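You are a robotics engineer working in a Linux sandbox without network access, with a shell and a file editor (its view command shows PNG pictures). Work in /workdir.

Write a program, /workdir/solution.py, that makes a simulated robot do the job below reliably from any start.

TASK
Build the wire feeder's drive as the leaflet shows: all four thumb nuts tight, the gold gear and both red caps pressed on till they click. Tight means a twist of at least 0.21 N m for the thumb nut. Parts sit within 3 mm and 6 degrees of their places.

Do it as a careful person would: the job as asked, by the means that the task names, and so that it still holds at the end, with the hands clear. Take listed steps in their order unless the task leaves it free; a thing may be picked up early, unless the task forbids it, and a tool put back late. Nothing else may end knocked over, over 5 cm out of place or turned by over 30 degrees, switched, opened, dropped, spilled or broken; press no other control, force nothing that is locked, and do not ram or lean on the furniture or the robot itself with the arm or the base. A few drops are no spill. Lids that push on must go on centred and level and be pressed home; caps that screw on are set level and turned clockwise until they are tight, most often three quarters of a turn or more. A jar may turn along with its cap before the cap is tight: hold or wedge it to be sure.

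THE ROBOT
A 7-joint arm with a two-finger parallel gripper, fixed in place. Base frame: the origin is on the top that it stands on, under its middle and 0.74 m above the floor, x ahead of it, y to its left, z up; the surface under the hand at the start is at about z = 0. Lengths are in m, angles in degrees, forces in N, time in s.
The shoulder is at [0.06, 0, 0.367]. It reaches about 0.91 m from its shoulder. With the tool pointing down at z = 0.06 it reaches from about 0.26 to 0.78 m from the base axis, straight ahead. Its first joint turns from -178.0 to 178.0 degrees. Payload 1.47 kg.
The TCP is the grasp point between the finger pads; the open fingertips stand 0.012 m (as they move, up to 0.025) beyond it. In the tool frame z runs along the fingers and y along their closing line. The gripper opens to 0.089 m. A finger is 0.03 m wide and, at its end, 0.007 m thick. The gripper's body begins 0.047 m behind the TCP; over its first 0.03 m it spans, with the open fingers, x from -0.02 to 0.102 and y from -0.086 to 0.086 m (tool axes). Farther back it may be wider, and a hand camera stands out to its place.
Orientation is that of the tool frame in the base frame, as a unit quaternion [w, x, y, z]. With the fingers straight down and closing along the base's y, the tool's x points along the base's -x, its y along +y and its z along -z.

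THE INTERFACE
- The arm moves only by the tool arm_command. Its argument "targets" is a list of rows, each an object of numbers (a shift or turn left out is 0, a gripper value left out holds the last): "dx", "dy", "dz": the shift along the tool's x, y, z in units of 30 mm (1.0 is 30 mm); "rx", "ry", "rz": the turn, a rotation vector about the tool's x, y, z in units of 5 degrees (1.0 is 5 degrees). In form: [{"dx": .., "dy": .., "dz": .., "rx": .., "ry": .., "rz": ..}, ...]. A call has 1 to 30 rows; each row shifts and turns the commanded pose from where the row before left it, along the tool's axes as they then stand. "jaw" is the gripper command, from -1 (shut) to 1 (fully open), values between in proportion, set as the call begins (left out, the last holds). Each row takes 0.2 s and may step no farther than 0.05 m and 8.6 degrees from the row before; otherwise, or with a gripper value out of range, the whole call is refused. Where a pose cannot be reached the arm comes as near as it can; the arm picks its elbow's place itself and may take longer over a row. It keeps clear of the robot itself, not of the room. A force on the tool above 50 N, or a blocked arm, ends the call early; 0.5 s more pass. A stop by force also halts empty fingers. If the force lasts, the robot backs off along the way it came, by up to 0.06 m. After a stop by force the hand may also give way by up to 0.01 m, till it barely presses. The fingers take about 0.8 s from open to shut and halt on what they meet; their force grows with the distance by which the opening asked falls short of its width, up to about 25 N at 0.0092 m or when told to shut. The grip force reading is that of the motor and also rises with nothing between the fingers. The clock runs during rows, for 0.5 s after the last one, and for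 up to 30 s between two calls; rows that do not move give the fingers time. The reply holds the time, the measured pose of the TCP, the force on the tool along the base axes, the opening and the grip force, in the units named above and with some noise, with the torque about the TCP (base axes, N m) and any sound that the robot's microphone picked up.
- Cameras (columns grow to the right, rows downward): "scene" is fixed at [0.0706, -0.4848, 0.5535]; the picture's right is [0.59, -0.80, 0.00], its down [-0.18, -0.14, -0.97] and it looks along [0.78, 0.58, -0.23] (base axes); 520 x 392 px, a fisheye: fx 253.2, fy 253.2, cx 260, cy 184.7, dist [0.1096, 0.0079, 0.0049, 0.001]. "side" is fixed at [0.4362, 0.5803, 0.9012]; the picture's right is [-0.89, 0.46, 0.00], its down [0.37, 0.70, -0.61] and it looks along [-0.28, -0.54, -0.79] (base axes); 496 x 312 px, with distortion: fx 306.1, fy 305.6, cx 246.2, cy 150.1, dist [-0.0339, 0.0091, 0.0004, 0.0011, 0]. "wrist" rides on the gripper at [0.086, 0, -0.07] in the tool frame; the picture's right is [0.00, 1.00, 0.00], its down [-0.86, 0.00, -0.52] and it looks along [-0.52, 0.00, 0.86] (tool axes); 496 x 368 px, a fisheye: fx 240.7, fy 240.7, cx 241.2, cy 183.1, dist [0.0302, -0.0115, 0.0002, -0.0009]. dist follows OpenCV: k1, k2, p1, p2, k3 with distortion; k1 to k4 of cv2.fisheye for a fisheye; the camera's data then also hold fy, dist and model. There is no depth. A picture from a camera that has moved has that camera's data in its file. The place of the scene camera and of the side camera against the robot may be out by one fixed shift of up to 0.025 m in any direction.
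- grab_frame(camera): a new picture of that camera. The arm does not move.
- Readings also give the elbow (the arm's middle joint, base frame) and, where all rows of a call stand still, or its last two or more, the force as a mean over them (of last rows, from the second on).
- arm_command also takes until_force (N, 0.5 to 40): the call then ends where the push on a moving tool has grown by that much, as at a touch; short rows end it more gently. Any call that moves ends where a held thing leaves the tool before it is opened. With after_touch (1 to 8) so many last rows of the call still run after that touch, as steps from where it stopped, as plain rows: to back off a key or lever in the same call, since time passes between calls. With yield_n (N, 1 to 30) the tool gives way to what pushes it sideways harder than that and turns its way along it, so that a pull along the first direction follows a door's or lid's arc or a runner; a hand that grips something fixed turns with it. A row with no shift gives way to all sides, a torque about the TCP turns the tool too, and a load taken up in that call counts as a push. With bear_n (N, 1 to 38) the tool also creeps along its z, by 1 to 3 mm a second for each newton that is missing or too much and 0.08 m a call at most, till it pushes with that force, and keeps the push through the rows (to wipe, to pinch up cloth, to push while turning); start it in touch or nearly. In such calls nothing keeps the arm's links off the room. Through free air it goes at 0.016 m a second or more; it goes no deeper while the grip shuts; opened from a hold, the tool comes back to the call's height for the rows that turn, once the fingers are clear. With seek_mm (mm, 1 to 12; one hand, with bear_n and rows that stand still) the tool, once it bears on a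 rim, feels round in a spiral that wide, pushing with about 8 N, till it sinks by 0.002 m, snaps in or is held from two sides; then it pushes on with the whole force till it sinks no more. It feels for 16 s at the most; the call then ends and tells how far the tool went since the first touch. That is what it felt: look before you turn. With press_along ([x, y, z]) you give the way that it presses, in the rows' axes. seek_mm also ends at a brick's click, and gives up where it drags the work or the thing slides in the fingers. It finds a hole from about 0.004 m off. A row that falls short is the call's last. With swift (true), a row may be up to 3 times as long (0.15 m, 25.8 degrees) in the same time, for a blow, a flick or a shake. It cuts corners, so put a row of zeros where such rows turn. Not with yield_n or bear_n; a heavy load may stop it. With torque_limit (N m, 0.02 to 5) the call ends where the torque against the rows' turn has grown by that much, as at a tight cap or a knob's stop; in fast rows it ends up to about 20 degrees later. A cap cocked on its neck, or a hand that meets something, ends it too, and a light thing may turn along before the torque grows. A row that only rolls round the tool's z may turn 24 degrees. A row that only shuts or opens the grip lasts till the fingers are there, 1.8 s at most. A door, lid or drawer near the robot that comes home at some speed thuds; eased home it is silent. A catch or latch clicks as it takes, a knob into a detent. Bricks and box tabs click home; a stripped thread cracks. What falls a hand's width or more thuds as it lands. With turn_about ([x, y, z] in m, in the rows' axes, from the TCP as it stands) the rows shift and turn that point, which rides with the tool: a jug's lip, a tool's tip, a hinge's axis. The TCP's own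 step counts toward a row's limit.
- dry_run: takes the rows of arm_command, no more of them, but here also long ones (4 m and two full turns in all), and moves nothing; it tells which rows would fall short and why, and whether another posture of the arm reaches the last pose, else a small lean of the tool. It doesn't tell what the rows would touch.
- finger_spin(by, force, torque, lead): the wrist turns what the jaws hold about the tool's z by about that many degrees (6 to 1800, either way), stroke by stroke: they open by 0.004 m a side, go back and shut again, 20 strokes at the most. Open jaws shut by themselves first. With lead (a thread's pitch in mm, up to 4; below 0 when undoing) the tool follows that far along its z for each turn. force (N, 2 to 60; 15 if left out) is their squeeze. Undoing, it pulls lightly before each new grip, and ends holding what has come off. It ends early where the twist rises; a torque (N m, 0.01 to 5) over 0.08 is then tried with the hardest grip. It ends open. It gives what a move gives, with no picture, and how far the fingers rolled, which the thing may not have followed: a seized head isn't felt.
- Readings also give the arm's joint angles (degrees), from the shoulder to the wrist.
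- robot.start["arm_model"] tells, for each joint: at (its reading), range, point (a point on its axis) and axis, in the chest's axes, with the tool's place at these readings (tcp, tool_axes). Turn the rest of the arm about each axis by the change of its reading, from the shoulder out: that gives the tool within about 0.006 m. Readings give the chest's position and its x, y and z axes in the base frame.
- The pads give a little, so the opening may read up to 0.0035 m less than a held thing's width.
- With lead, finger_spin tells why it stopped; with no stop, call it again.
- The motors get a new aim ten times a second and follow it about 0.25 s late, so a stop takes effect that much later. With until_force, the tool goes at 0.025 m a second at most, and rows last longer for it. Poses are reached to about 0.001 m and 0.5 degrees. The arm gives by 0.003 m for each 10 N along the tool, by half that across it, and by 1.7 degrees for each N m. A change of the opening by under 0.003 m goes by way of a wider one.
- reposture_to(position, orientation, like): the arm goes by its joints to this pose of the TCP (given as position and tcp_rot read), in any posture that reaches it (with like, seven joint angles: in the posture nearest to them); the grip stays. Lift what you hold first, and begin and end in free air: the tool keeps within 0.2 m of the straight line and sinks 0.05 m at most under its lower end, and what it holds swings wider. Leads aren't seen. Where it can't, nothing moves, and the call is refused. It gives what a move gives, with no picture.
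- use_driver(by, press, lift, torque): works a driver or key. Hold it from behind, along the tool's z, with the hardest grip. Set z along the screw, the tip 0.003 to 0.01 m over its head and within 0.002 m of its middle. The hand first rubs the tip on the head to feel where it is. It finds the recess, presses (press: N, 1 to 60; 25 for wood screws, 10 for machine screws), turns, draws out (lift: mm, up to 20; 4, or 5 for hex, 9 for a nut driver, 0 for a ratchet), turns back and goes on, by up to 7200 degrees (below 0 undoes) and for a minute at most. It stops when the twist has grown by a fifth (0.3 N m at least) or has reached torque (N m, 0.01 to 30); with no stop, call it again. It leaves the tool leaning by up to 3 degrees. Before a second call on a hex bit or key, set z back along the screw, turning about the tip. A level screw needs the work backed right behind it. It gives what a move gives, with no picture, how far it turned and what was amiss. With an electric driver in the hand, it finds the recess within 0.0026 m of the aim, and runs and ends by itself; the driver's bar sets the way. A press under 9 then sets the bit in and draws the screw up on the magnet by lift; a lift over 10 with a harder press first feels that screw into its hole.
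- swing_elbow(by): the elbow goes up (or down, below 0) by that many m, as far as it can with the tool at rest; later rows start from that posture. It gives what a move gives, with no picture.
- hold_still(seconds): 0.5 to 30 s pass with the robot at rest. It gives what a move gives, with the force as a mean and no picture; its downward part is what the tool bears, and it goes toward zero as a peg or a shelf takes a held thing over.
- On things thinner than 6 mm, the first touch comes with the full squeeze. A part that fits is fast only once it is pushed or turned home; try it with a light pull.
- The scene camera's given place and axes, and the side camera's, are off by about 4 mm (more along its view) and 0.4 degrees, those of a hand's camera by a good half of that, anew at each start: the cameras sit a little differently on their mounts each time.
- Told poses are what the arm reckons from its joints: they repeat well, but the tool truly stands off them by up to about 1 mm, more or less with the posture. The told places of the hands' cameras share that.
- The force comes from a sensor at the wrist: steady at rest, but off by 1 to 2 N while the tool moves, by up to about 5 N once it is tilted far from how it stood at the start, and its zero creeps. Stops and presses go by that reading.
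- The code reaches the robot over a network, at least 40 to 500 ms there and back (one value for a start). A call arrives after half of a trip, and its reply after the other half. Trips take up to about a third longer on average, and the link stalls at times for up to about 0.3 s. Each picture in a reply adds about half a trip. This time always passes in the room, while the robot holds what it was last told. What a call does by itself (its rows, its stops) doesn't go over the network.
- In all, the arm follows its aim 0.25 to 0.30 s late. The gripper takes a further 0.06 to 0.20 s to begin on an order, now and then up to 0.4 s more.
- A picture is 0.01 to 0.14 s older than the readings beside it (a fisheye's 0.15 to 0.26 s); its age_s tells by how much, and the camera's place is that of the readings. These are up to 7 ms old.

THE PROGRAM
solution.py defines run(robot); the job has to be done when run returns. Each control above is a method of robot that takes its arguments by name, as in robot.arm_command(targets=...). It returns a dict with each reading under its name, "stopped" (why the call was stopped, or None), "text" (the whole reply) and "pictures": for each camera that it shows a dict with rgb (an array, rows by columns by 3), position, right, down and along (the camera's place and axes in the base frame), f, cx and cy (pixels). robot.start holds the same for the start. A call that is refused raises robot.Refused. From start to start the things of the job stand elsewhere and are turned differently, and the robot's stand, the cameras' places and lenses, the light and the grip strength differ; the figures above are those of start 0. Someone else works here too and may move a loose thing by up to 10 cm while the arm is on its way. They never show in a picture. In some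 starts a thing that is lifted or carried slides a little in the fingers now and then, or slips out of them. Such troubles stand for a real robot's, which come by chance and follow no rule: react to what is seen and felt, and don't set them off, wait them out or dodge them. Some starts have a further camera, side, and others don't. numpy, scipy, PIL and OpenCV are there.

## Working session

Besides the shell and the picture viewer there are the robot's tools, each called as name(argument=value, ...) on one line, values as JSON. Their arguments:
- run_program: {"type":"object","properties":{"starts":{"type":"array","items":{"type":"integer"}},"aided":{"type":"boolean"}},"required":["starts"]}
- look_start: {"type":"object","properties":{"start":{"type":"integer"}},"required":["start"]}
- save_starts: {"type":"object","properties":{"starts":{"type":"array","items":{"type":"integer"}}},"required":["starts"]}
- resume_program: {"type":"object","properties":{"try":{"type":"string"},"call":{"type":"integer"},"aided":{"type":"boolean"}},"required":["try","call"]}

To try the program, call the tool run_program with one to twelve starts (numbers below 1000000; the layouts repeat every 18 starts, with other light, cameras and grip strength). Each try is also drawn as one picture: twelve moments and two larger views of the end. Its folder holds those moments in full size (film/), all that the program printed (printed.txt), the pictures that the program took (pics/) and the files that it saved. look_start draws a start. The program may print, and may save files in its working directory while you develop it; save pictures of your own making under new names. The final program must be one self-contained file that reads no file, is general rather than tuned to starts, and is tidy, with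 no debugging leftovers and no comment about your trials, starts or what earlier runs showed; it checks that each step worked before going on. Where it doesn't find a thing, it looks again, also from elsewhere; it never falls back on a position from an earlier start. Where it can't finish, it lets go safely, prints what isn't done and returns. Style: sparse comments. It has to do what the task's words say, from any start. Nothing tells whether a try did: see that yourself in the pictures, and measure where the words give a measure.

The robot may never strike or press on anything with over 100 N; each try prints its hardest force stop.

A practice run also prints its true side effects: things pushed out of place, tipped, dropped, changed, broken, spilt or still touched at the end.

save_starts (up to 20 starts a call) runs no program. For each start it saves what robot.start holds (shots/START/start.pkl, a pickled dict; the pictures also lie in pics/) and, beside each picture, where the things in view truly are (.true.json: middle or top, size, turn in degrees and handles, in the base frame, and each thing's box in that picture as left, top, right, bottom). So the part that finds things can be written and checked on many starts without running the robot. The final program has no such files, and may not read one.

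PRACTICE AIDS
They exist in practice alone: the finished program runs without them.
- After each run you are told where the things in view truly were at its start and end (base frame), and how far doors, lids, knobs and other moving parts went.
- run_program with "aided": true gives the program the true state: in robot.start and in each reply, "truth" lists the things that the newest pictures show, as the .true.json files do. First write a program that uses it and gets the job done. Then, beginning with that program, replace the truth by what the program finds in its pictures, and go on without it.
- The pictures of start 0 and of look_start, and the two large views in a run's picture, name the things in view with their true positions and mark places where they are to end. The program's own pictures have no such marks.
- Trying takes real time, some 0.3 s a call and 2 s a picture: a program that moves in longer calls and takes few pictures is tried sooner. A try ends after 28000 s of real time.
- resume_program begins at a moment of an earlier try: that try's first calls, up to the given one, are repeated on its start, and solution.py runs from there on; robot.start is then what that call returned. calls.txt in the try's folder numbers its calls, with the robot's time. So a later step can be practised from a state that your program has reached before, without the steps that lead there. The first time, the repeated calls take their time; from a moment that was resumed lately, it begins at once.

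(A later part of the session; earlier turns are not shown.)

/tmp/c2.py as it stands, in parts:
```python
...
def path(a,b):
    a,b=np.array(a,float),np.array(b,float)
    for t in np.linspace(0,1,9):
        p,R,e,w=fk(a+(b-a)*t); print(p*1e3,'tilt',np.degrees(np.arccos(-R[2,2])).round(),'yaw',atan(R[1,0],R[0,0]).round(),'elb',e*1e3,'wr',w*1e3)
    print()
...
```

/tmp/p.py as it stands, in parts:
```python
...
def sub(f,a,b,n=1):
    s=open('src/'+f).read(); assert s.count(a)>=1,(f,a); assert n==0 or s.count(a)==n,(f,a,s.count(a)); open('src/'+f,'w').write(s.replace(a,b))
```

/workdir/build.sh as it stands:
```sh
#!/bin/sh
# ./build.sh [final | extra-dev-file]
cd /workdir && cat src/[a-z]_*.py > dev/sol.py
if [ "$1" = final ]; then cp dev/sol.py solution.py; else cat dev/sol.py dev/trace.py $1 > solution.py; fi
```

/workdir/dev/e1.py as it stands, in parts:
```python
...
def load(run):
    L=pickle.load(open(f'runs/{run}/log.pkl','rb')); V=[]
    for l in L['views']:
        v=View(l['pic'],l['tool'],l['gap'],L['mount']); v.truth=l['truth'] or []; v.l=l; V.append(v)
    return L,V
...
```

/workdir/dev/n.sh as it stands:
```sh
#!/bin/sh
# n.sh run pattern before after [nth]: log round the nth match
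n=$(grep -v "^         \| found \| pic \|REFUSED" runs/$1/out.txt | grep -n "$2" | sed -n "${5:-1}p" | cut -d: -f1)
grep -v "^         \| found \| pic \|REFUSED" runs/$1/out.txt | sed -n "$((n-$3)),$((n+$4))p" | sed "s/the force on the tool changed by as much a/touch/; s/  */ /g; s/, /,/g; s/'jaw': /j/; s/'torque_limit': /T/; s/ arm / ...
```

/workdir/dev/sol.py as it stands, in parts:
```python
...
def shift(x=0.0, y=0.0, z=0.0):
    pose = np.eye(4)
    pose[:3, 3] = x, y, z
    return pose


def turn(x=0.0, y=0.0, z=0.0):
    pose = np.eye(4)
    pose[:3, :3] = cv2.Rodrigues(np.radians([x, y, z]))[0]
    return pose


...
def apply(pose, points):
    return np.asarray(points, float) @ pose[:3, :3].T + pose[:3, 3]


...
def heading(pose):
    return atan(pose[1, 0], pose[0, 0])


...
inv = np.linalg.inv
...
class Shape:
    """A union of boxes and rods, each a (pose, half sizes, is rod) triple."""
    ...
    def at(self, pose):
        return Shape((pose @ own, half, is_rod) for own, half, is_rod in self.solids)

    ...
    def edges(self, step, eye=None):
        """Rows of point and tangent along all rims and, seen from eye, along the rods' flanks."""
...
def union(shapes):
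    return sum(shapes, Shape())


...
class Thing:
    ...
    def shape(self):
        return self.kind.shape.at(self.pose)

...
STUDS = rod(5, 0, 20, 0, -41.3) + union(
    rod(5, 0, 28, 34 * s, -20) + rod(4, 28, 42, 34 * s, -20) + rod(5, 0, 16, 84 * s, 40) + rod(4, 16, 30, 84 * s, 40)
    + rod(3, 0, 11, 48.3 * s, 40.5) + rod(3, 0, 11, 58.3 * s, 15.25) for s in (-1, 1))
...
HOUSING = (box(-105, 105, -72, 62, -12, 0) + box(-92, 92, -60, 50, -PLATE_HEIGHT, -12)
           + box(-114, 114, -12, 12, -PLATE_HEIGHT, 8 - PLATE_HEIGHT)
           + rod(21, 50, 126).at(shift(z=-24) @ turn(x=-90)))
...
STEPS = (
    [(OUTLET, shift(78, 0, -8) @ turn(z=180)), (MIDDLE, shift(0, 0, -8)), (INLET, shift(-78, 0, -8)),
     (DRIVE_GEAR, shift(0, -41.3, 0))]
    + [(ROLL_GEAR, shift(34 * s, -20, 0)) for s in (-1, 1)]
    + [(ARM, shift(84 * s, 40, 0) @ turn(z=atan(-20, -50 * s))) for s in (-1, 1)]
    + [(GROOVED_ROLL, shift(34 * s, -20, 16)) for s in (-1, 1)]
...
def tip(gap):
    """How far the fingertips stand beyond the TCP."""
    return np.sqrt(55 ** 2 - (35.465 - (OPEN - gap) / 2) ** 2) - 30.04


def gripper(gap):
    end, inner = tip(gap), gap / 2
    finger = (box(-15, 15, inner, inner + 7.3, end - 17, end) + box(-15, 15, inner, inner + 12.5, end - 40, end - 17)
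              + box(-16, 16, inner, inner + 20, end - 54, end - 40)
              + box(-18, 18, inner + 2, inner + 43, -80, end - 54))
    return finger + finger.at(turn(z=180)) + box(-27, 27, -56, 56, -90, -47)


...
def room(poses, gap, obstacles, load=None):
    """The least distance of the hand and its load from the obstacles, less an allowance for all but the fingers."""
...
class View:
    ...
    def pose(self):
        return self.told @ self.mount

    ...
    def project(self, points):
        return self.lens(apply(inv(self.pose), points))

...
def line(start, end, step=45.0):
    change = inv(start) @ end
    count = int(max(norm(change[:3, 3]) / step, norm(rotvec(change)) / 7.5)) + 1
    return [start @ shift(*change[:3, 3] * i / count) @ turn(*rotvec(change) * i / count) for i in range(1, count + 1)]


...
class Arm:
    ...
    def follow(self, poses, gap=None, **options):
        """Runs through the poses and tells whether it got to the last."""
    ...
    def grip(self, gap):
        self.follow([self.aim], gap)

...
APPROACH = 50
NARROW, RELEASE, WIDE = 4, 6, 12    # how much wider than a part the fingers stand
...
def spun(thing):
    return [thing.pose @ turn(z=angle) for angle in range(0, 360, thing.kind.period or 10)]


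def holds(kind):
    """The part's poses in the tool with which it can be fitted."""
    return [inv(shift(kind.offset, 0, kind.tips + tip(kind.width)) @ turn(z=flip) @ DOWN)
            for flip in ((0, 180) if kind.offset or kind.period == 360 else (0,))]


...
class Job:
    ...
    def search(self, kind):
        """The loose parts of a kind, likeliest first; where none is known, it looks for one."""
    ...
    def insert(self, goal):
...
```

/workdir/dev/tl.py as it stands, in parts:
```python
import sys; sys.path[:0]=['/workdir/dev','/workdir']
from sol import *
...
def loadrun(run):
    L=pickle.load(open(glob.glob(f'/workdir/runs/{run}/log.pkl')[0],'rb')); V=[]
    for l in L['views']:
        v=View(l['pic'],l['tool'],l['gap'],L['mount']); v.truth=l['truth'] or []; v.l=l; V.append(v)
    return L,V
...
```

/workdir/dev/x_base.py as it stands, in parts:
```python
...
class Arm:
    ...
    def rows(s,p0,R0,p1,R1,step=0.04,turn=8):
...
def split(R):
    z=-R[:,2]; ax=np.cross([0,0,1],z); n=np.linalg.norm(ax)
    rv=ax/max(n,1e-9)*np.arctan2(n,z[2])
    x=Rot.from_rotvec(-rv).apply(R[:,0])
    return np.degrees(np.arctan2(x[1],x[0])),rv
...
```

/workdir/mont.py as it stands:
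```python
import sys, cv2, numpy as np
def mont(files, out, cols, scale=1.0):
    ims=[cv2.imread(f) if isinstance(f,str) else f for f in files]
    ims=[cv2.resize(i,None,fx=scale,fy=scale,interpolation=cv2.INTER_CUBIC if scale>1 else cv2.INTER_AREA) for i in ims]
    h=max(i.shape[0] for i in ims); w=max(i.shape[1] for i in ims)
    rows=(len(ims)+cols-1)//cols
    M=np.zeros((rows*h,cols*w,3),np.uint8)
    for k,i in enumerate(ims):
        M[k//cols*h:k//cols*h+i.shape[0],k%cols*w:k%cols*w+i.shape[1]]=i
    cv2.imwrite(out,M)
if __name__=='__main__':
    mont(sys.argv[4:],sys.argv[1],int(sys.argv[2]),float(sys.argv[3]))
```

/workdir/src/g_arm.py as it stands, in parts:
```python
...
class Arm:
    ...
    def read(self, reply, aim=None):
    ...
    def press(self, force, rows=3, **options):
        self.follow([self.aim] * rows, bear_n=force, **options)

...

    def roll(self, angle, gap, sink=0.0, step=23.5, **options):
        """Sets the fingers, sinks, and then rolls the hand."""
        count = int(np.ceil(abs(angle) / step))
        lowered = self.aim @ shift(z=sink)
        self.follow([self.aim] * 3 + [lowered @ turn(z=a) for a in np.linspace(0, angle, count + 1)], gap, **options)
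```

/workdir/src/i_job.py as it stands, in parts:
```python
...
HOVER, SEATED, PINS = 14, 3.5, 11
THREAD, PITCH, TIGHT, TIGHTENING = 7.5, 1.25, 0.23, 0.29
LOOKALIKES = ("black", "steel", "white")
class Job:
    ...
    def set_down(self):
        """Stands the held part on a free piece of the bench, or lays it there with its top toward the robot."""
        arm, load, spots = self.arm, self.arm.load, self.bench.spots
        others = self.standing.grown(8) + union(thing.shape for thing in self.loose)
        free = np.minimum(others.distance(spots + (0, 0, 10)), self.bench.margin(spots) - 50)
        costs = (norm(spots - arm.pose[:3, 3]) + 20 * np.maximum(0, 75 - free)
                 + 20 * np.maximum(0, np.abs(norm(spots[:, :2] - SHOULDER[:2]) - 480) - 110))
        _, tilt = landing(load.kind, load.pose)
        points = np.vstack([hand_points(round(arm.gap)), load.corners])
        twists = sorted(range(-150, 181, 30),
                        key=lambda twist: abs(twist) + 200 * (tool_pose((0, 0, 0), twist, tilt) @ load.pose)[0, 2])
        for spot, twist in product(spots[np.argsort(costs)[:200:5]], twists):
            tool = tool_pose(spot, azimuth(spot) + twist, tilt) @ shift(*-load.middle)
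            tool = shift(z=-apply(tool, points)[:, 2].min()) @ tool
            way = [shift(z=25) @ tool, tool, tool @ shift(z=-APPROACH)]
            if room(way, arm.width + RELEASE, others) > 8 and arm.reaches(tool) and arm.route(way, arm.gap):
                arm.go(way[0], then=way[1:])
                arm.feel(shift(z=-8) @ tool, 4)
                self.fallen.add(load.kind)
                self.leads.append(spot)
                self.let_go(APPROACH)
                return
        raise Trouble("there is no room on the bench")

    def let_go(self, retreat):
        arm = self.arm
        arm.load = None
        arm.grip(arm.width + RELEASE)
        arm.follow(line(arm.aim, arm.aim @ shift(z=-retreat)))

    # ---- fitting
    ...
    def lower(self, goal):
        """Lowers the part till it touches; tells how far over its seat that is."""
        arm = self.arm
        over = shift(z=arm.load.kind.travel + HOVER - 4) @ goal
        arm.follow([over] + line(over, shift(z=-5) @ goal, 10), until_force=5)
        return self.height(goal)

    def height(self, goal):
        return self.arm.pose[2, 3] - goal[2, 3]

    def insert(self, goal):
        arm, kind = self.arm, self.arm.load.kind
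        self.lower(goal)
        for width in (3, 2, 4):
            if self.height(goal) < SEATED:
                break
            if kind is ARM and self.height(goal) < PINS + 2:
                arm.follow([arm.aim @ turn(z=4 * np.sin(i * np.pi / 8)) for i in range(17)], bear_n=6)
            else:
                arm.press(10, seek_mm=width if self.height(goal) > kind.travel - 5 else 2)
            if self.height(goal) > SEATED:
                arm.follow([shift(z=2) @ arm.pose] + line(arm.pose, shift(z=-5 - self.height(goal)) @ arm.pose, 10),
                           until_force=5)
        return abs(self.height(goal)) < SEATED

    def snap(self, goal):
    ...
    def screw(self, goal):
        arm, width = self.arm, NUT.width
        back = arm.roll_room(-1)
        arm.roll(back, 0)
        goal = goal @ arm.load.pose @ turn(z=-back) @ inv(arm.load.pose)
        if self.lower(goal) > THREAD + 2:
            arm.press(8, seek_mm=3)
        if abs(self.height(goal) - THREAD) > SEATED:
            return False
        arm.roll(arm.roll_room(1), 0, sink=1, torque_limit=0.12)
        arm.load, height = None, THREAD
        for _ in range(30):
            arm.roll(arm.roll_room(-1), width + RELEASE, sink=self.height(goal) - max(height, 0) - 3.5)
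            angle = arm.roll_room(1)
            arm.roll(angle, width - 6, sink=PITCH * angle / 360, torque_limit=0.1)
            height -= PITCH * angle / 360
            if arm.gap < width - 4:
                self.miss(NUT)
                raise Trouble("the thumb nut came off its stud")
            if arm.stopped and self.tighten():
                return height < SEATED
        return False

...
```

View /tmp/x.png

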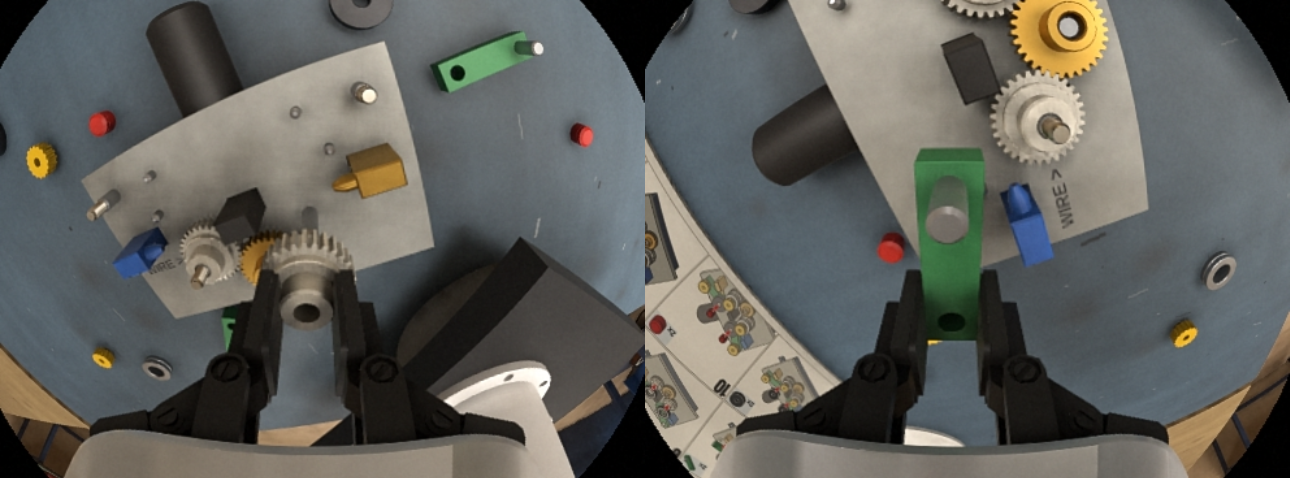

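```bash
cd /workdir && sed -n 165,172p runs/031_start142/calls.txt | cut -c1-200; cat > dev/t8.py <<'E'
def DEV(job):
    arm = job.arm
    def show(tag):
        for cam in ('wrist',):
            T = arm.robot._r.grab_frame(camera=cam)['truth']
            print(tag, arm.pose[:3, 3], arm.gap, [(t['centre'], t['tilt']) for t in T if t['name'] == 'middle guide'])
    show('start'); arm.robot._r.grab_frame(camera='scene')
    arm.grip(28); show('opened')
    arm.follow(line(arm.aim, arm.aim @ shift(z=-50))); show('back')
E
./build.sh dev/t8.py
```

```text
165 298.3 s arm_command
166 304.6 s arm_command
167 305.7 s hold_still
168 305.9 s grab_frame
169 307.2 s arm_command
170 309.9 s arm_command
171 311.3 s arm_command
172 316.3 s arm_command
```

resume_program(try="031_start142", call=168, aided=true)

```text
start 142: the program ran to its end; ended at 321 s after 6 calls; force stops 0; side effects: none; picture: runs/032_start142/film.png
truly, at the start (base frame, m): inlet guide middle [0.392, 0.05, 0.02], turned -146.0 degrees; middle guide middle [0.602, 0.212, 0.02], turned -110.0 degrees; outlet guide middle [0.214, -0.417, 0.02], turned 2.0 degrees; roll gear middle [0.469, 0.283, 0.014], turned -79.0 degrees; grooved roll middle [0.34, 0.221, 0.006], turned 175.0 degrees; pressure arm middle [0.263, 0.103, 0.019], turned 110.0 degrees; pressure roll middle [0.576, -0.008, 0.006], turned -66.0 degrees; roll gear middle [-0.058, -0.373, 0.014], turned -7.0 degrees; grooved roll middle [0.31, -0.288, 0.006], turned -58.0 degrees; pressure arm middle [0.197, -0.217, 0.019], turned -125.0 degrees; pressure roll middle [0.288, -0.208, 0.006], turned 135.0 degrees; drive gear middle [0.519, 0.127, 0.012], turned -60.0 degrees; roll cap middle [0.43, -0.064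, 0.008], turned 12.0 degrees; thumb nut middle [0.417, 0.245, 0.009], turned 24.0 degrees; thumb nut middle [0.491, -0.014, 0.009], turned -98.0 degrees; roll cap middle [0.079, -0.228, 0.008], turned -102.0 degrees
truly, at the end (base frame, m): inlet guide middle [0.35, -0.015, 0.058], turned -135.0 degrees; middle guide middle [0.3, -0.066, 0.058], turned -135.0 degrees; outlet guide middle [0.248, -0.117, 0.058], turned -135.0 degrees; roll gear middle [0.309, -0.027, 0.06], turned -70.0 degrees; grooved roll middle [0.34, 0.221, 0.006], turned 175.0 degrees; pressure arm middle [0.263, 0.103, 0.019], turned 110.0 degrees; pressure roll middle [0.576, -0.008, 0.006], turned -66.0 degrees; roll gear middle [-0.056, -0.376, 0.014], turned -8.0 degrees; grooved roll middle [0.31, -0.288, 0.006], turned -58.0 degrees; pressure arm middle [0.197, -0.217, 0.019], turned -125.0 degrees; pressure roll middle [0.288, -0.208, 0.006], turned 135.0 degrees; drive gear middle [0.27, -0.037, 0.058], turned -85.0 degrees; roll cap middle [0.43, -0.064, 0.008], turned 12.0 degrees; thumb nut middle [0.417, 0.245, 0.009], turned 24.0 degrees; thumb nut middle [0.491, -0.014, 0.009], turned -98.0 degrees; roll cap middle [0.079, -0.228, 0.008], turned -102.0 degrees
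start [272.9  79.6  99.4] 32.0 [([0.3, -0.066, 0.058], 0)]
opened [272.9  79.6  99.3] 27.900000000000002 [([0.3, -0.066, 0.058], 0)]
back [273.4  79.9 149. ] 27.900000000000002 [([0.3, -0.066, 0.058], 0)]
sim 321 s, real 4 s, 2 calls
```

```bash
cd /workdir && ./build.sh && cat > /tmp/b.py <<'E'
import sys; sys.path.insert(0,'/workdir/dev')
from tl import *
L,V=loadrun('031_start142'); P=L['plate']
out=[]
for i in (25,24):
    v=V[i]; S=5
    im=cv2.resize(np.uint8(255*(v.rgb[...,::-1]/255)**0.55),None,fx=S,fy=S,interpolation=cv2.INTER_CUBIC)
    g=v.l['gap']; e=tip(g)
    for u,w in v.project(apply(v.tool,Shape(gripper(g).solids[:3]).edges(1)[:,:3])): cv2.circle(im,(int((u+.5)*S),int((w+.5)*S)),1,(0,0,255),-1)
    out.append(im[160*S:330*S,165*S:320*S])
cv2.imwrite('/tmp/x.png',np.hstack(out))
E
OPENBLAS_NUM_THREADS=1 python3 /tmp/b.py; grep -h "===== step" runs/031_start142/out.txt | cut -c8-130; cat > dev/rooms.py <<'E'
from tl import *
np.set_printoptions(precision=1)
built=Shape()
for i,(k,place) in enumerate(STEPS):
    G=union(kk.shape.at(p) for kk,p in STEPS[:min(i,3)])
    if not k.period:
        R=[(round(heading(pose@inv(h))),room([pose@inv(h)],k.width+RELEASE,built+HOUSING+STUDS),room([pose@inv(h)],k.width+RELEASE,G)) for h in holds(k)[:1] for pose in spun(Thing(k,place))]
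        print(i,k.name,' '.join('%d:%.1f/%.1f'%r for r in R if r[1]>0.8 and (k.offset or 0<=r[0]<180)))
    built+=k.shape.at(place)
E
OPENBLAS_NUM_THREADS=1 python3 dev/rooms.py
```

```text
===== step 0 outlet guide 0.1s [([-33.0, 221.0, 85.0, 78.0], -9.2)]
===== step 1 middle guide 0.0s [([-15.0, 249.0, 85.0, 60.0], -9.8)]
===== step 2 inlet guide 0.2s [([-2.0, 296.0, 85.0, -133.0], -8.3), ([-2.0, 296.0, 85.0, 47.0], -9.9)]
===== step 3 drive gear 0.0s [([-10.0, 214.0, 85.0, 45.0], -10.0)]
===== step 4 roll gear 0.0s [([-6.0, 252.0, 89.0, 41.0], -10.0)]
===== step 5 roll gear 0.1s [([-21.0, 216.0, 89.0, -44.0], -10.0)]
===== step 6 pressure arm 0.2s [([-6.0, 326.0, 75.0, -150.0], -8.3), ([-6.0, 326.0, 75.0, 30.0], -9.9)]
===== step 7 pressure arm 0.1s [([-35.0, 259.0, 75.0, 102.0], -8.6), ([-35.0, 259.0, 75.0, -78.0], -9.6)]
===== step 8 grooved roll 0.1s [([-6.0, 252.0, 88.0, 111.0], -1.3)]
===== step 9 grooved roll 0.1s [([-21.0, 216.0, 88.0, 6.0], -1.7)]
===== step 10 thumb nut 0.1s [([-6.0, 252.0, 102.0, 41.0], -10.0)]
===== step 11 thumb nut 0.1s [([-21.0, 216.0, 102.0, 36.0], -10.0)]
===== step 11 thumb nut 0.1s [([-21.0, 216.0, 102.0, 76.0], -9.9)]
===== step 12 thumb nut 0.1s [([-6.0, 330.0, 90.0, 41.0], -10.0)]
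===== step 13 thumb nut 0.1s [([-36.0, 259.0, 90.0, 41.0], -10.0)]
===== step 14 pressure roll 0.2s [([-12.0, 289.0, 88.0, -33.0], -9.9), ([-12.0, 289.0, 88.0, 147.0], -8.3)]
===== step 15 pressure roll 0.2s [([-25.0, 258.0, 88.0, -20.0], -9.8), ([-25.0, 258.0, 88.0, 160.0], -8.4)]
===== step 16 red cap 0.1s [([-11.0, 284.0, 102.0, -44.0], -10.0)]
===== step 17 red cap 0.1s [([-24.0, 253.0, 102.0, -41.0], -10.0)]
3 drive gear 0:8.1/8.8 10:6.6/6.6 20:5.2/5.2 30:4.7/4.7 40:5.1/5.1 50:6.4/6.4 60:8.1/9.7 70:8.1/13.8 80:7.4/17.1 90:6.4/19.5 100:7.4/17.1 110:8.1/13.8 120:8.1/9.7 130:6.4/6.4 140:5.1/5.1 150:4.7/4.7 160:5.2/5.2 170:6.6/6.6
4 roll gear 0:5.0/5.0 10:1.5/1.5 20:2.1/2.1 30:4.7/5.2 40:5.6/5.6 50:6.2/6.7 60:6.2/6.2 70:5.1/5.1 80:1.6/1.6 90:2.0/2.0 100:3.7/3.7 110:3.8/3.8 120:3.9/3.9 130:3.7/3.7 140:3.7/3.7 150:2.1/2.1 160:2.6/2.6 170:5.5/5.5
5 roll gear 0:5.0/5.0 10:5.5/5.5 20:2.6/2.6 30:2.1/2.1 40:3.7/3.7 50:3.7/3.7 60:3.9/3.9 70:3.8/3.8 80:3.7/3.7 90:2.0/2.0 100:1.6/1.6 110:5.1/5.1 120:6.2/6.2 130:6.2/6.7 140:5.6/5.6 150:4.7/5.2 160:2.1/2.1 170:1.5/1.5
8 grooved roll 
9 grooved roll 
10 thumb nut 0:3.9/7.0 10:3.9/5.0 20:3.9/5.0 30:3.9/5.3 40:3.9/5.8 50:3.9/5.8 60:3.9/5.5 70:3.9/5.1 80:2.0/2.0 100:1.3/1.3 110:2.6/2.6 120:2.8/2.8 130:2.0/2.0 140:1.0/1.0 160:1.5/1.5 170:3.9/4.9
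11 thumb nut 0:3.9/7.0 10:3.9/4.9 20:1.5/1.5 40:1.0/1.0 50:2.0/2.0 60:2.8/2.8 70:2.6/2.6 80:1.3/1.3 100:2.0/2.0 110:3.9/5.1 120:3.9/5.5 130:3.9/5.8 140:3.9/5.8 150:3.9/5.3 160:3.9/5.0 170:3.9/5.0
12 thumb nut 0:3.9/6.2 10:3.9/5.7 20:3.9/4.6 30:3.9/4.0 40:3.9/4.4 50:3.9/5.6 60:3.9/7.4 70:3.9/10.4 80:3.9/14.4 90:3.9/18.0 100:3.9/17.5 110:3.9/14.0 120:3.9/10.6 130:3.9/6.5 140:4.3/4.4 150:4.0/4.0 160:4.6/4.6 170:5.5/5.5
13 thumb nut 0:3.9/6.2 10:5.5/5.5 20:4.6/4.6 30:4.0/4.0 40:4.3/4.4 50:3.9/6.5 60:3.9/10.6 70:3.9/14.0 80:3.9/17.5 90:3.9/18.0 100:3.9/14.4 110:3.9/10.4 120:3.9/7.4 130:3.9/5.6 140:3.9/4.4 150:3.9/4.0 160:3.9/4.6 170:3.9/5.7
14 pressure roll 90:3.2/4.0 100:1.8/1.8 130:1.8/1.8
15 pressure roll 50:1.8/1.8 80:1.8/1.8 90:3.2/4.0
16 red cap 0:3.6/6.8 10:3.6/5.9 20:3.3/3.3 30:1.9/4.0 40:1.4/6.1 50:2.7/7.4 60:3.6/8.1 70:3.6/7.9 80:3.6/6.6 90:3.6/4.7 100:2.9/2.9 110:3.6/5.5 120:3.6/8.3 130:2.7/9.3 140:1.4/9.2 150:1.9/8.3 160:3.6/7.0 170:3.6/5.7
17 red cap 0:3.6/6.8 10:3.6/5.7 20:3.6/7.0 30:1.9/8.3 40:1.4/9.2 50:2.7/9.3 60:3.6/8.3 70:3.6/5.5 80:2.9/2.9 90:3.6/4.7 100:3.6/6.6 110:3.6/7.9 120:3.6/8.1 130:2.7/7.4 140:1.4/6.1 150:1.9/4.0 160:3.3/3.3 170:3.6/5.9
```

View /tmp/x.png

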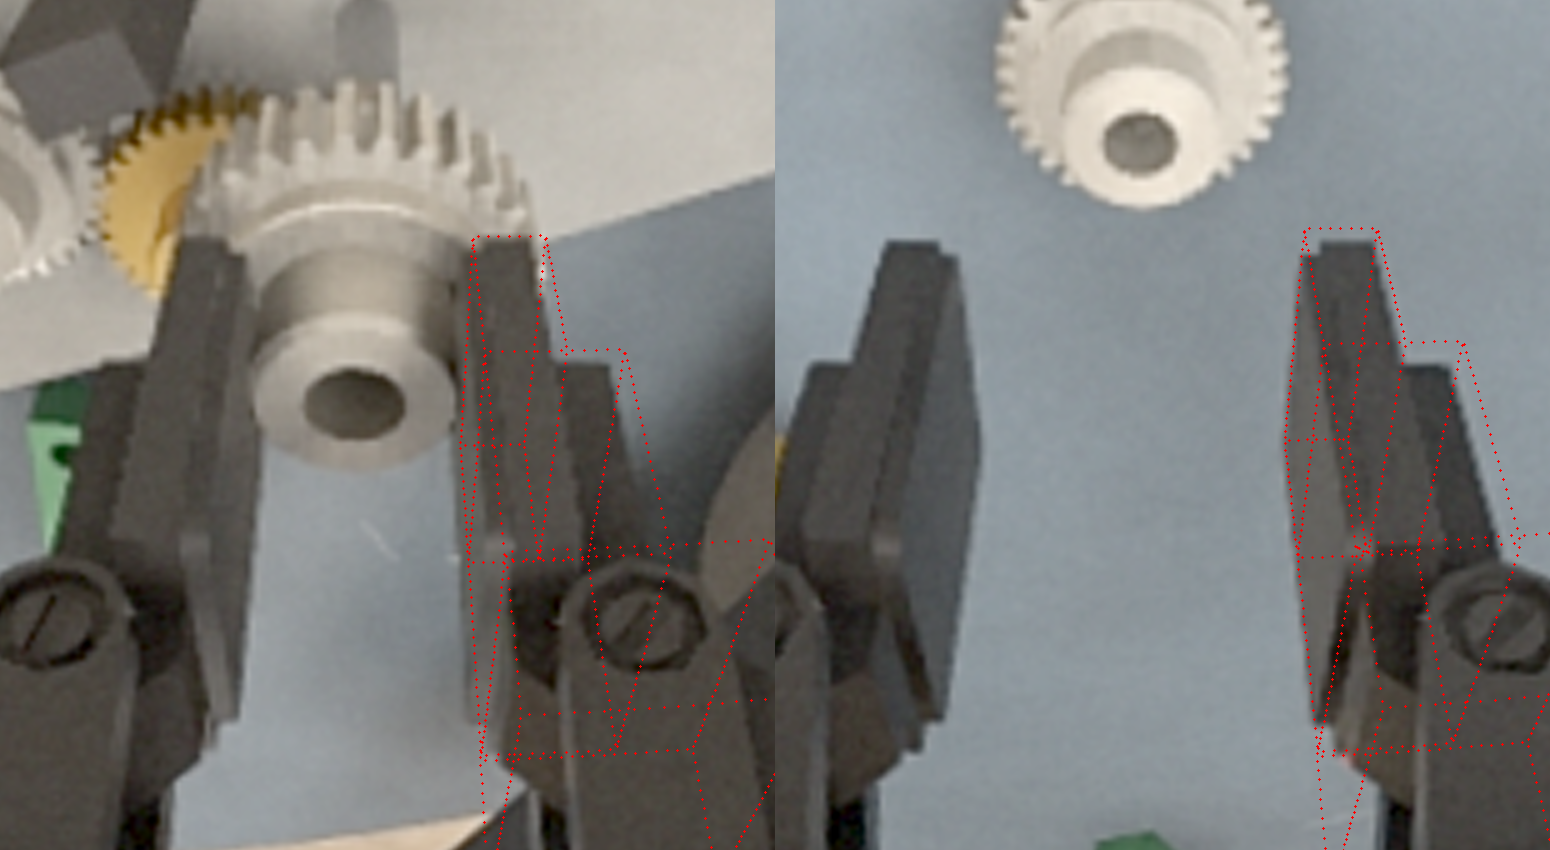

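```bash
cd /workdir && cat > dev/wander.py <<'E'
import sys,glob,re,numpy as np
np.set_printoptions(precision=1,suppress=True)
for d in sorted(sum((glob.glob(f'runs/{a}_*') for a in sys.argv[1:]),[])):
    out=[];goal=None;step=-1;E=[];Z=[]
    for l in open(d+'/out.txt'):
        if '===== step' in l:
            if E: out.append('%.1f/%.1f'%(max(E),min(Z)))
            step=int(l.split('step')[1].split()[0]); goal=None; E=[];Z=[]
        if ' goal ' in l: goal=np.array(re.search(r'\[([-0-9. ]+)\]',l).group(1).split(),float)
        m=re.search(r'\[([-0-9. ]+)\] F',l)
        if m and goal is not None and 10<=step<=13 and "'jaw'" in l and 'rz0' not in l:
            p=np.array(m.group(1).split(),float)-goal
            if p[2]<15: E.append(np.hypot(*p[:2])); Z.append(p[2])
    print(d[5:],out)
E
python3 dev/wander.py 031; dev/n.sh 031_start129 "didn't go home" 9 0;  dev/n.sh 031_start127 "didn't get" 6 0; dev/n.sh 031_start134 "didn't get" 6 0
```

```text
031_start117 ['2.9/3.3', '2.2/3.3', '2.2/4.8', '2.7/2.4']
031_start126 ['1.5/4.2', '1.9/4.4', '1.5/4.6', '2.1/4.3']
031_start127 ['1.7/4.5', '1.8/3.4', '1.3/4.5', '1.7/4.2']
031_start128 ['2.0/4.5', '2.5/4.3', '2.1/4.8', '1.1/4.3']
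031_start129 ['2.7/3.8', '2.0/4.4', '2.2/3.9', '2.6/3.1']
031_start132 ['3.4/4.3', '1.6/4.6', '1.1/3.9', '1.9/4.5']
031_start134 ['2.6/4.2', '2.0/3.9', '3.3/3.6', '1.2/4.5']
031_start136 ['1.8/3.7', '1.4/4.0', '2.1/4.2', '1.6/4.3']
031_start139 ['2.6/4.0', '1.8/4.1', '1.5/3.8', '1.4/4.2']
031_start140 ['1.7/3.9', '1.8/3.8', '1.9/3.7', '2.4/4.0']
031_start142 ['1.6/3.9', '1.4/3.9', '1.3/4.0', '3.5/3.5']
031_start143 ['1.1/3.8', '2.3/4.1', '2.1/4.2', '1.5/4.3']
 811.2 #385 rep 0 rz0 [369.7 112.6 255.7] F [0.7,0.0,-0.2] Tz 0.01 gap 27.6/27.1 [86,62,-102,129,-119,-82,122] 
 814.0 #386 11 rz70 [231.3 -46.6 118. ] F [0.6,-0.1,-0.5] Tz 0.01 gap 27.6/26.9 [61,57,-95,170,-102,-58,128] 
 815.1 load [-0.3 0.1]
 815.1 goal [231.3 -47.4 90.1] plate shift [-0.4,-0.69,0.01]
 818.3 #389 12 rz-180 {j-1.0} [231.9 -46.9 117.5] F [0.8,0.2,-0.5] Tz 0.03 gap 27.6/27.1 [66,20,-98,164,-132,-27,-22] 
 819.9 #390 4 rz0 {'until_force': 5} [231.3 -46.5 103.8] F [1.1,-0.3,0.7] Tz 0.0 gap 27.6/26.6 [57,17,-89,164,-130,-23,-25] row 3: touch 
 819.9 touch at 13.7
 827.5 #391 3 rz0 {'bear_n': 8,'seek_mm': 3} [231.6 -46.3 101.3] F [0.3,-0.5,1.4] Tz 0.02 gap 27.6/27.1 [55,18,-86,164,-129,-23,-25] row 3: it sank and bears again,or is held 
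 829.3 #392 3 rz0 {'until_force': 15} [231.6 -46.1 128.9] F [0.8,0.0,-0.3] Tz 0.01 gap 27.6/26.9 [73,22,-104,163,-134,-30,-18] 
 829.3 TROUBLE the thumb nut didn't go home
 877.5 grip 0.0s pressure roll [ 147.1 -279.7 6. ] yaw -0 lean 0 sc 0.80+0.10 ([-73.0,298.0,26.0,-37.0,-0.0,0.0],-9.9,'')
 879.0 #402 1 rz0 {j0.15} [ 145.7 -285.3 76.1] F [-0.4,0.9,0.1] Tz 0.01 gap 50.8/0.1 [-132,59,74,143,98,-56,-65] 
 881.6 #403 5 rz0 {'until_force': 5} [ 145.5 -284.8 25.6] F [-0.5,1.0,-0.1] Tz 0.02 gap 50.8/0.0 [-126,62,64,143,88,-53,-59] 
 883.1 #404 1 rz0 {j-1.0} [ 145.5 -284.8 25.7] F [-0.2,0.9,0.0] Tz 0.01 gap 0.0/20.0 [-126,62,64,143,88,-53,-59] 
 884.5 #405 1 rz0 {j0.15} [ 145.5 -284.8 25.6] F [-0.2,0.8,0.0] Tz 0.02 gap 50.8/0.1 [-126,62,64,143,88,-53,-59] 
 885.6 #406 2 rz-0 [ 144.9 -284.7 75.6] F [-0.1,1.1,0.2] Tz 0.01 gap 50.8/0.0 [-132,58,73,144,98,-55,-65] 
 885.6 TROUBLE the fingers didn't get the pressure roll
 222.5 grip 0.0s roll gear [514. 179.7 14. ] yaw 0 lean 0 sc 0.71+0.10 ([22.0,488.0,43.0,-2.0,-0.0,0.0],-10.0,'')
 225.5 #119 7 rz42 {j-0.23} [514.8 179.6 92.5] F [0.2,0.1,-0.3] Tz 0.0 gap 33.4/0.0 [23,27,-1,124,1,28,1] 
 228.3 #120 5 rz-0 {'until_force': 5} [515.4 179.7 42.2] F [0.2,-0.1,0.0] Tz 0.0 gap 33.4/0.0 [22,35,-1,123,1,22,1] 
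 229.8 #121 1 rz0 {j-1.0} [514.4 179.6 42.2] F [-0.1,0.0,0.0] Tz 0.0 gap 0.0/20.1 [22,35,-1,123,1,22,1] 
 231.3 #122 1 rz0 {j-0.23} [514.4 179.6 42.1] F [0.1,0.1,-0.2] Tz 0.01 gap 33.8/0.1 [22,35,-1,123,1,22,1] 
 232.7 #123 2 rz0 [513.9 179.1 92.2] F [-0.1,0.1,-0.1] Tz 0.01 gap 33.8/0.1 [23,27,-1,125,1,28,1] 
 232.7 TROUBLE the fingers didn't get the roll gear
```

```bash
cd /workdir && python3 - <<'E'
exec(open('/tmp/p.py').read())
f='i_job.py'
sub(f,'''THREAD, PITCH, TIGHT, TIGHTENING = 7.5,''','''THREAD, PITCH, TIGHT, TIGHTENING = 7,''')
sub(f,'''    def insert(self, goal):
        arm, kind = self.arm, self.arm.load.kind
        self.lower(goal)
        for width in (3, 2, 4):
            if self.height(goal) < SEATED:
''','''    def insert(self, goal, rest=0.0):
        """Feels the part in till it rests that far over its seat."""
        arm, kind = self.arm, self.arm.load.kind
        self.lower(goal)
        for width in (3, 2, 4):
            if self.height(goal) < rest + SEATED:
''')
sub(f,'''            if self.height(goal) > SEATED:
                arm.follow(''','''            if self.height(goal) > rest + SEATED:
                arm.follow(''')
sub(f,'''        return abs(self.height(goal)) < SEATED
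''','''        return abs(self.height(goal) - rest) < SEATED
''')
sub(f,'''        if self.lower(goal) > THREAD + 2:
            arm.press(8, seek_mm=3)
        if abs(self.height(goal) - THREAD) > SEATED:
            return False
''','''        if not self.insert(goal, THREAD):
            return False
''')
sub(f,'''    def let_go(self, retreat):
        arm = self.arm
        arm.load = None
        arm.grip(arm.width + RELEASE)
        arm.follow(line(arm.aim, arm.aim @ shift(z=-retreat)))
''','''    def let_go(self):
        """Opens and draws back, slowly at first, as the hand strays in long rows."""
        arm = self.arm
        arm.load = None
        arm.grip(arm.width + RELEASE)
        arm.follow([arm.aim @ shift(z=-back) for back in (*range(4, 29, 4), APPROACH)])
''')
sub(f,'self.let_go(APPROACH)','self.let_go()',2)
sub('g_arm.py','step=23.5','step=16')
E
./build.sh; cat > /tmp/a.py <<'E'
import sys; sys.path.insert(0,'/workdir/dev')
from tl import *
for i in (8,9):
  k,place=STEPS[i]; B=union(kk.shape.at(p) for kk,p in STEPS[:i])+HOUSING+STUDS
  for off in (0,3,6):
    for gap in (39,43,45):
      k.offset=off
      R=sorted(((round(room([place@turn(z=a)@inv(holds(k)[0])],gap,B),1),a) for a in range(0,360,5)),reverse=True)[:6]
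      print(i,off,gap,[(float(r),a) for r,a in R])
E
OPENBLAS_NUM_THREADS=1 python3 /tmp/a.py
```

```text
8 0 39 [(2.8, 235), (2.8, 55), (2.7, 355), (2.7, 230), (2.7, 180), (2.7, 175)]
8 0 43 [(1.4, 240), (1.4, 235), (1.4, 60), (1.4, 55), (1.2, 180), (1.2, 0)]
8 0 45 [(0.4, 240), (0.4, 235), (0.4, 60), (0.4, 55), (0.2, 180), (0.2, 0)]
8 3 39 [(2.8, 355), (2.8, 230), (2.8, 60), (2.8, 50), (2.7, 235), (2.7, 55)]
8 3 43 [(1.5, 60), (1.4, 240), (1.4, 235), (1.4, 55), (1.1, 230), (1.1, 180)]
8 3 45 [(0.5, 60), (0.4, 240), (0.4, 235), (0.4, 55), (0.1, 245), (0.1, 230)]
8 6 39 [(2.8, 235), (2.8, 230), (2.6, 60), (2.6, 55), (2.6, 0), (2.5, 50)]
8 6 43 [(1.5, 55), (1.4, 235), (1.4, 60), (1.2, 230), (1.2, 65), (1.1, 50)]
8 6 45 [(0.5, 55), (0.4, 235), (0.4, 60), (0.2, 230), (0.2, 65), (0.1, 240)]
9 0 39 [(2.8, 305), (2.8, 125), (2.7, 310), (2.7, 185), (2.7, 180), (2.7, 130)]
9 0 43 [(1.4, 305), (1.4, 300), (1.4, 125), (1.4, 120), (1.2, 180), (1.2, 0)]
9 0 45 [(0.4, 305), (0.4, 300), (0.4, 125), (0.4, 120), (0.2, 180), (0.2, 0)]
9 3 39 [(2.8, 310), (2.8, 185), (2.8, 130), (2.8, 120), (2.7, 305), (2.7, 175)]
9 3 43 [(1.5, 120), (1.4, 305), (1.4, 300), (1.4, 125), (1.1, 310), (1.1, 130)]
9 3 45 [(0.5, 120), (0.4, 305), (0.4, 300), (0.4, 125), (0.1, 310), (0.1, 295)]
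9 6 39 [(2.8, 310), (2.8, 305), (2.6, 180), (2.6, 125), (2.6, 120), (2.5, 135)]
9 6 43 [(1.5, 125), (1.4, 305), (1.4, 120), (1.2, 310), (1.2, 115), (1.1, 130)]
9 6 45 [(0.5, 125), (0.4, 305), (0.4, 120), (0.2, 310), (0.2, 115), (0.1, 300)]
```

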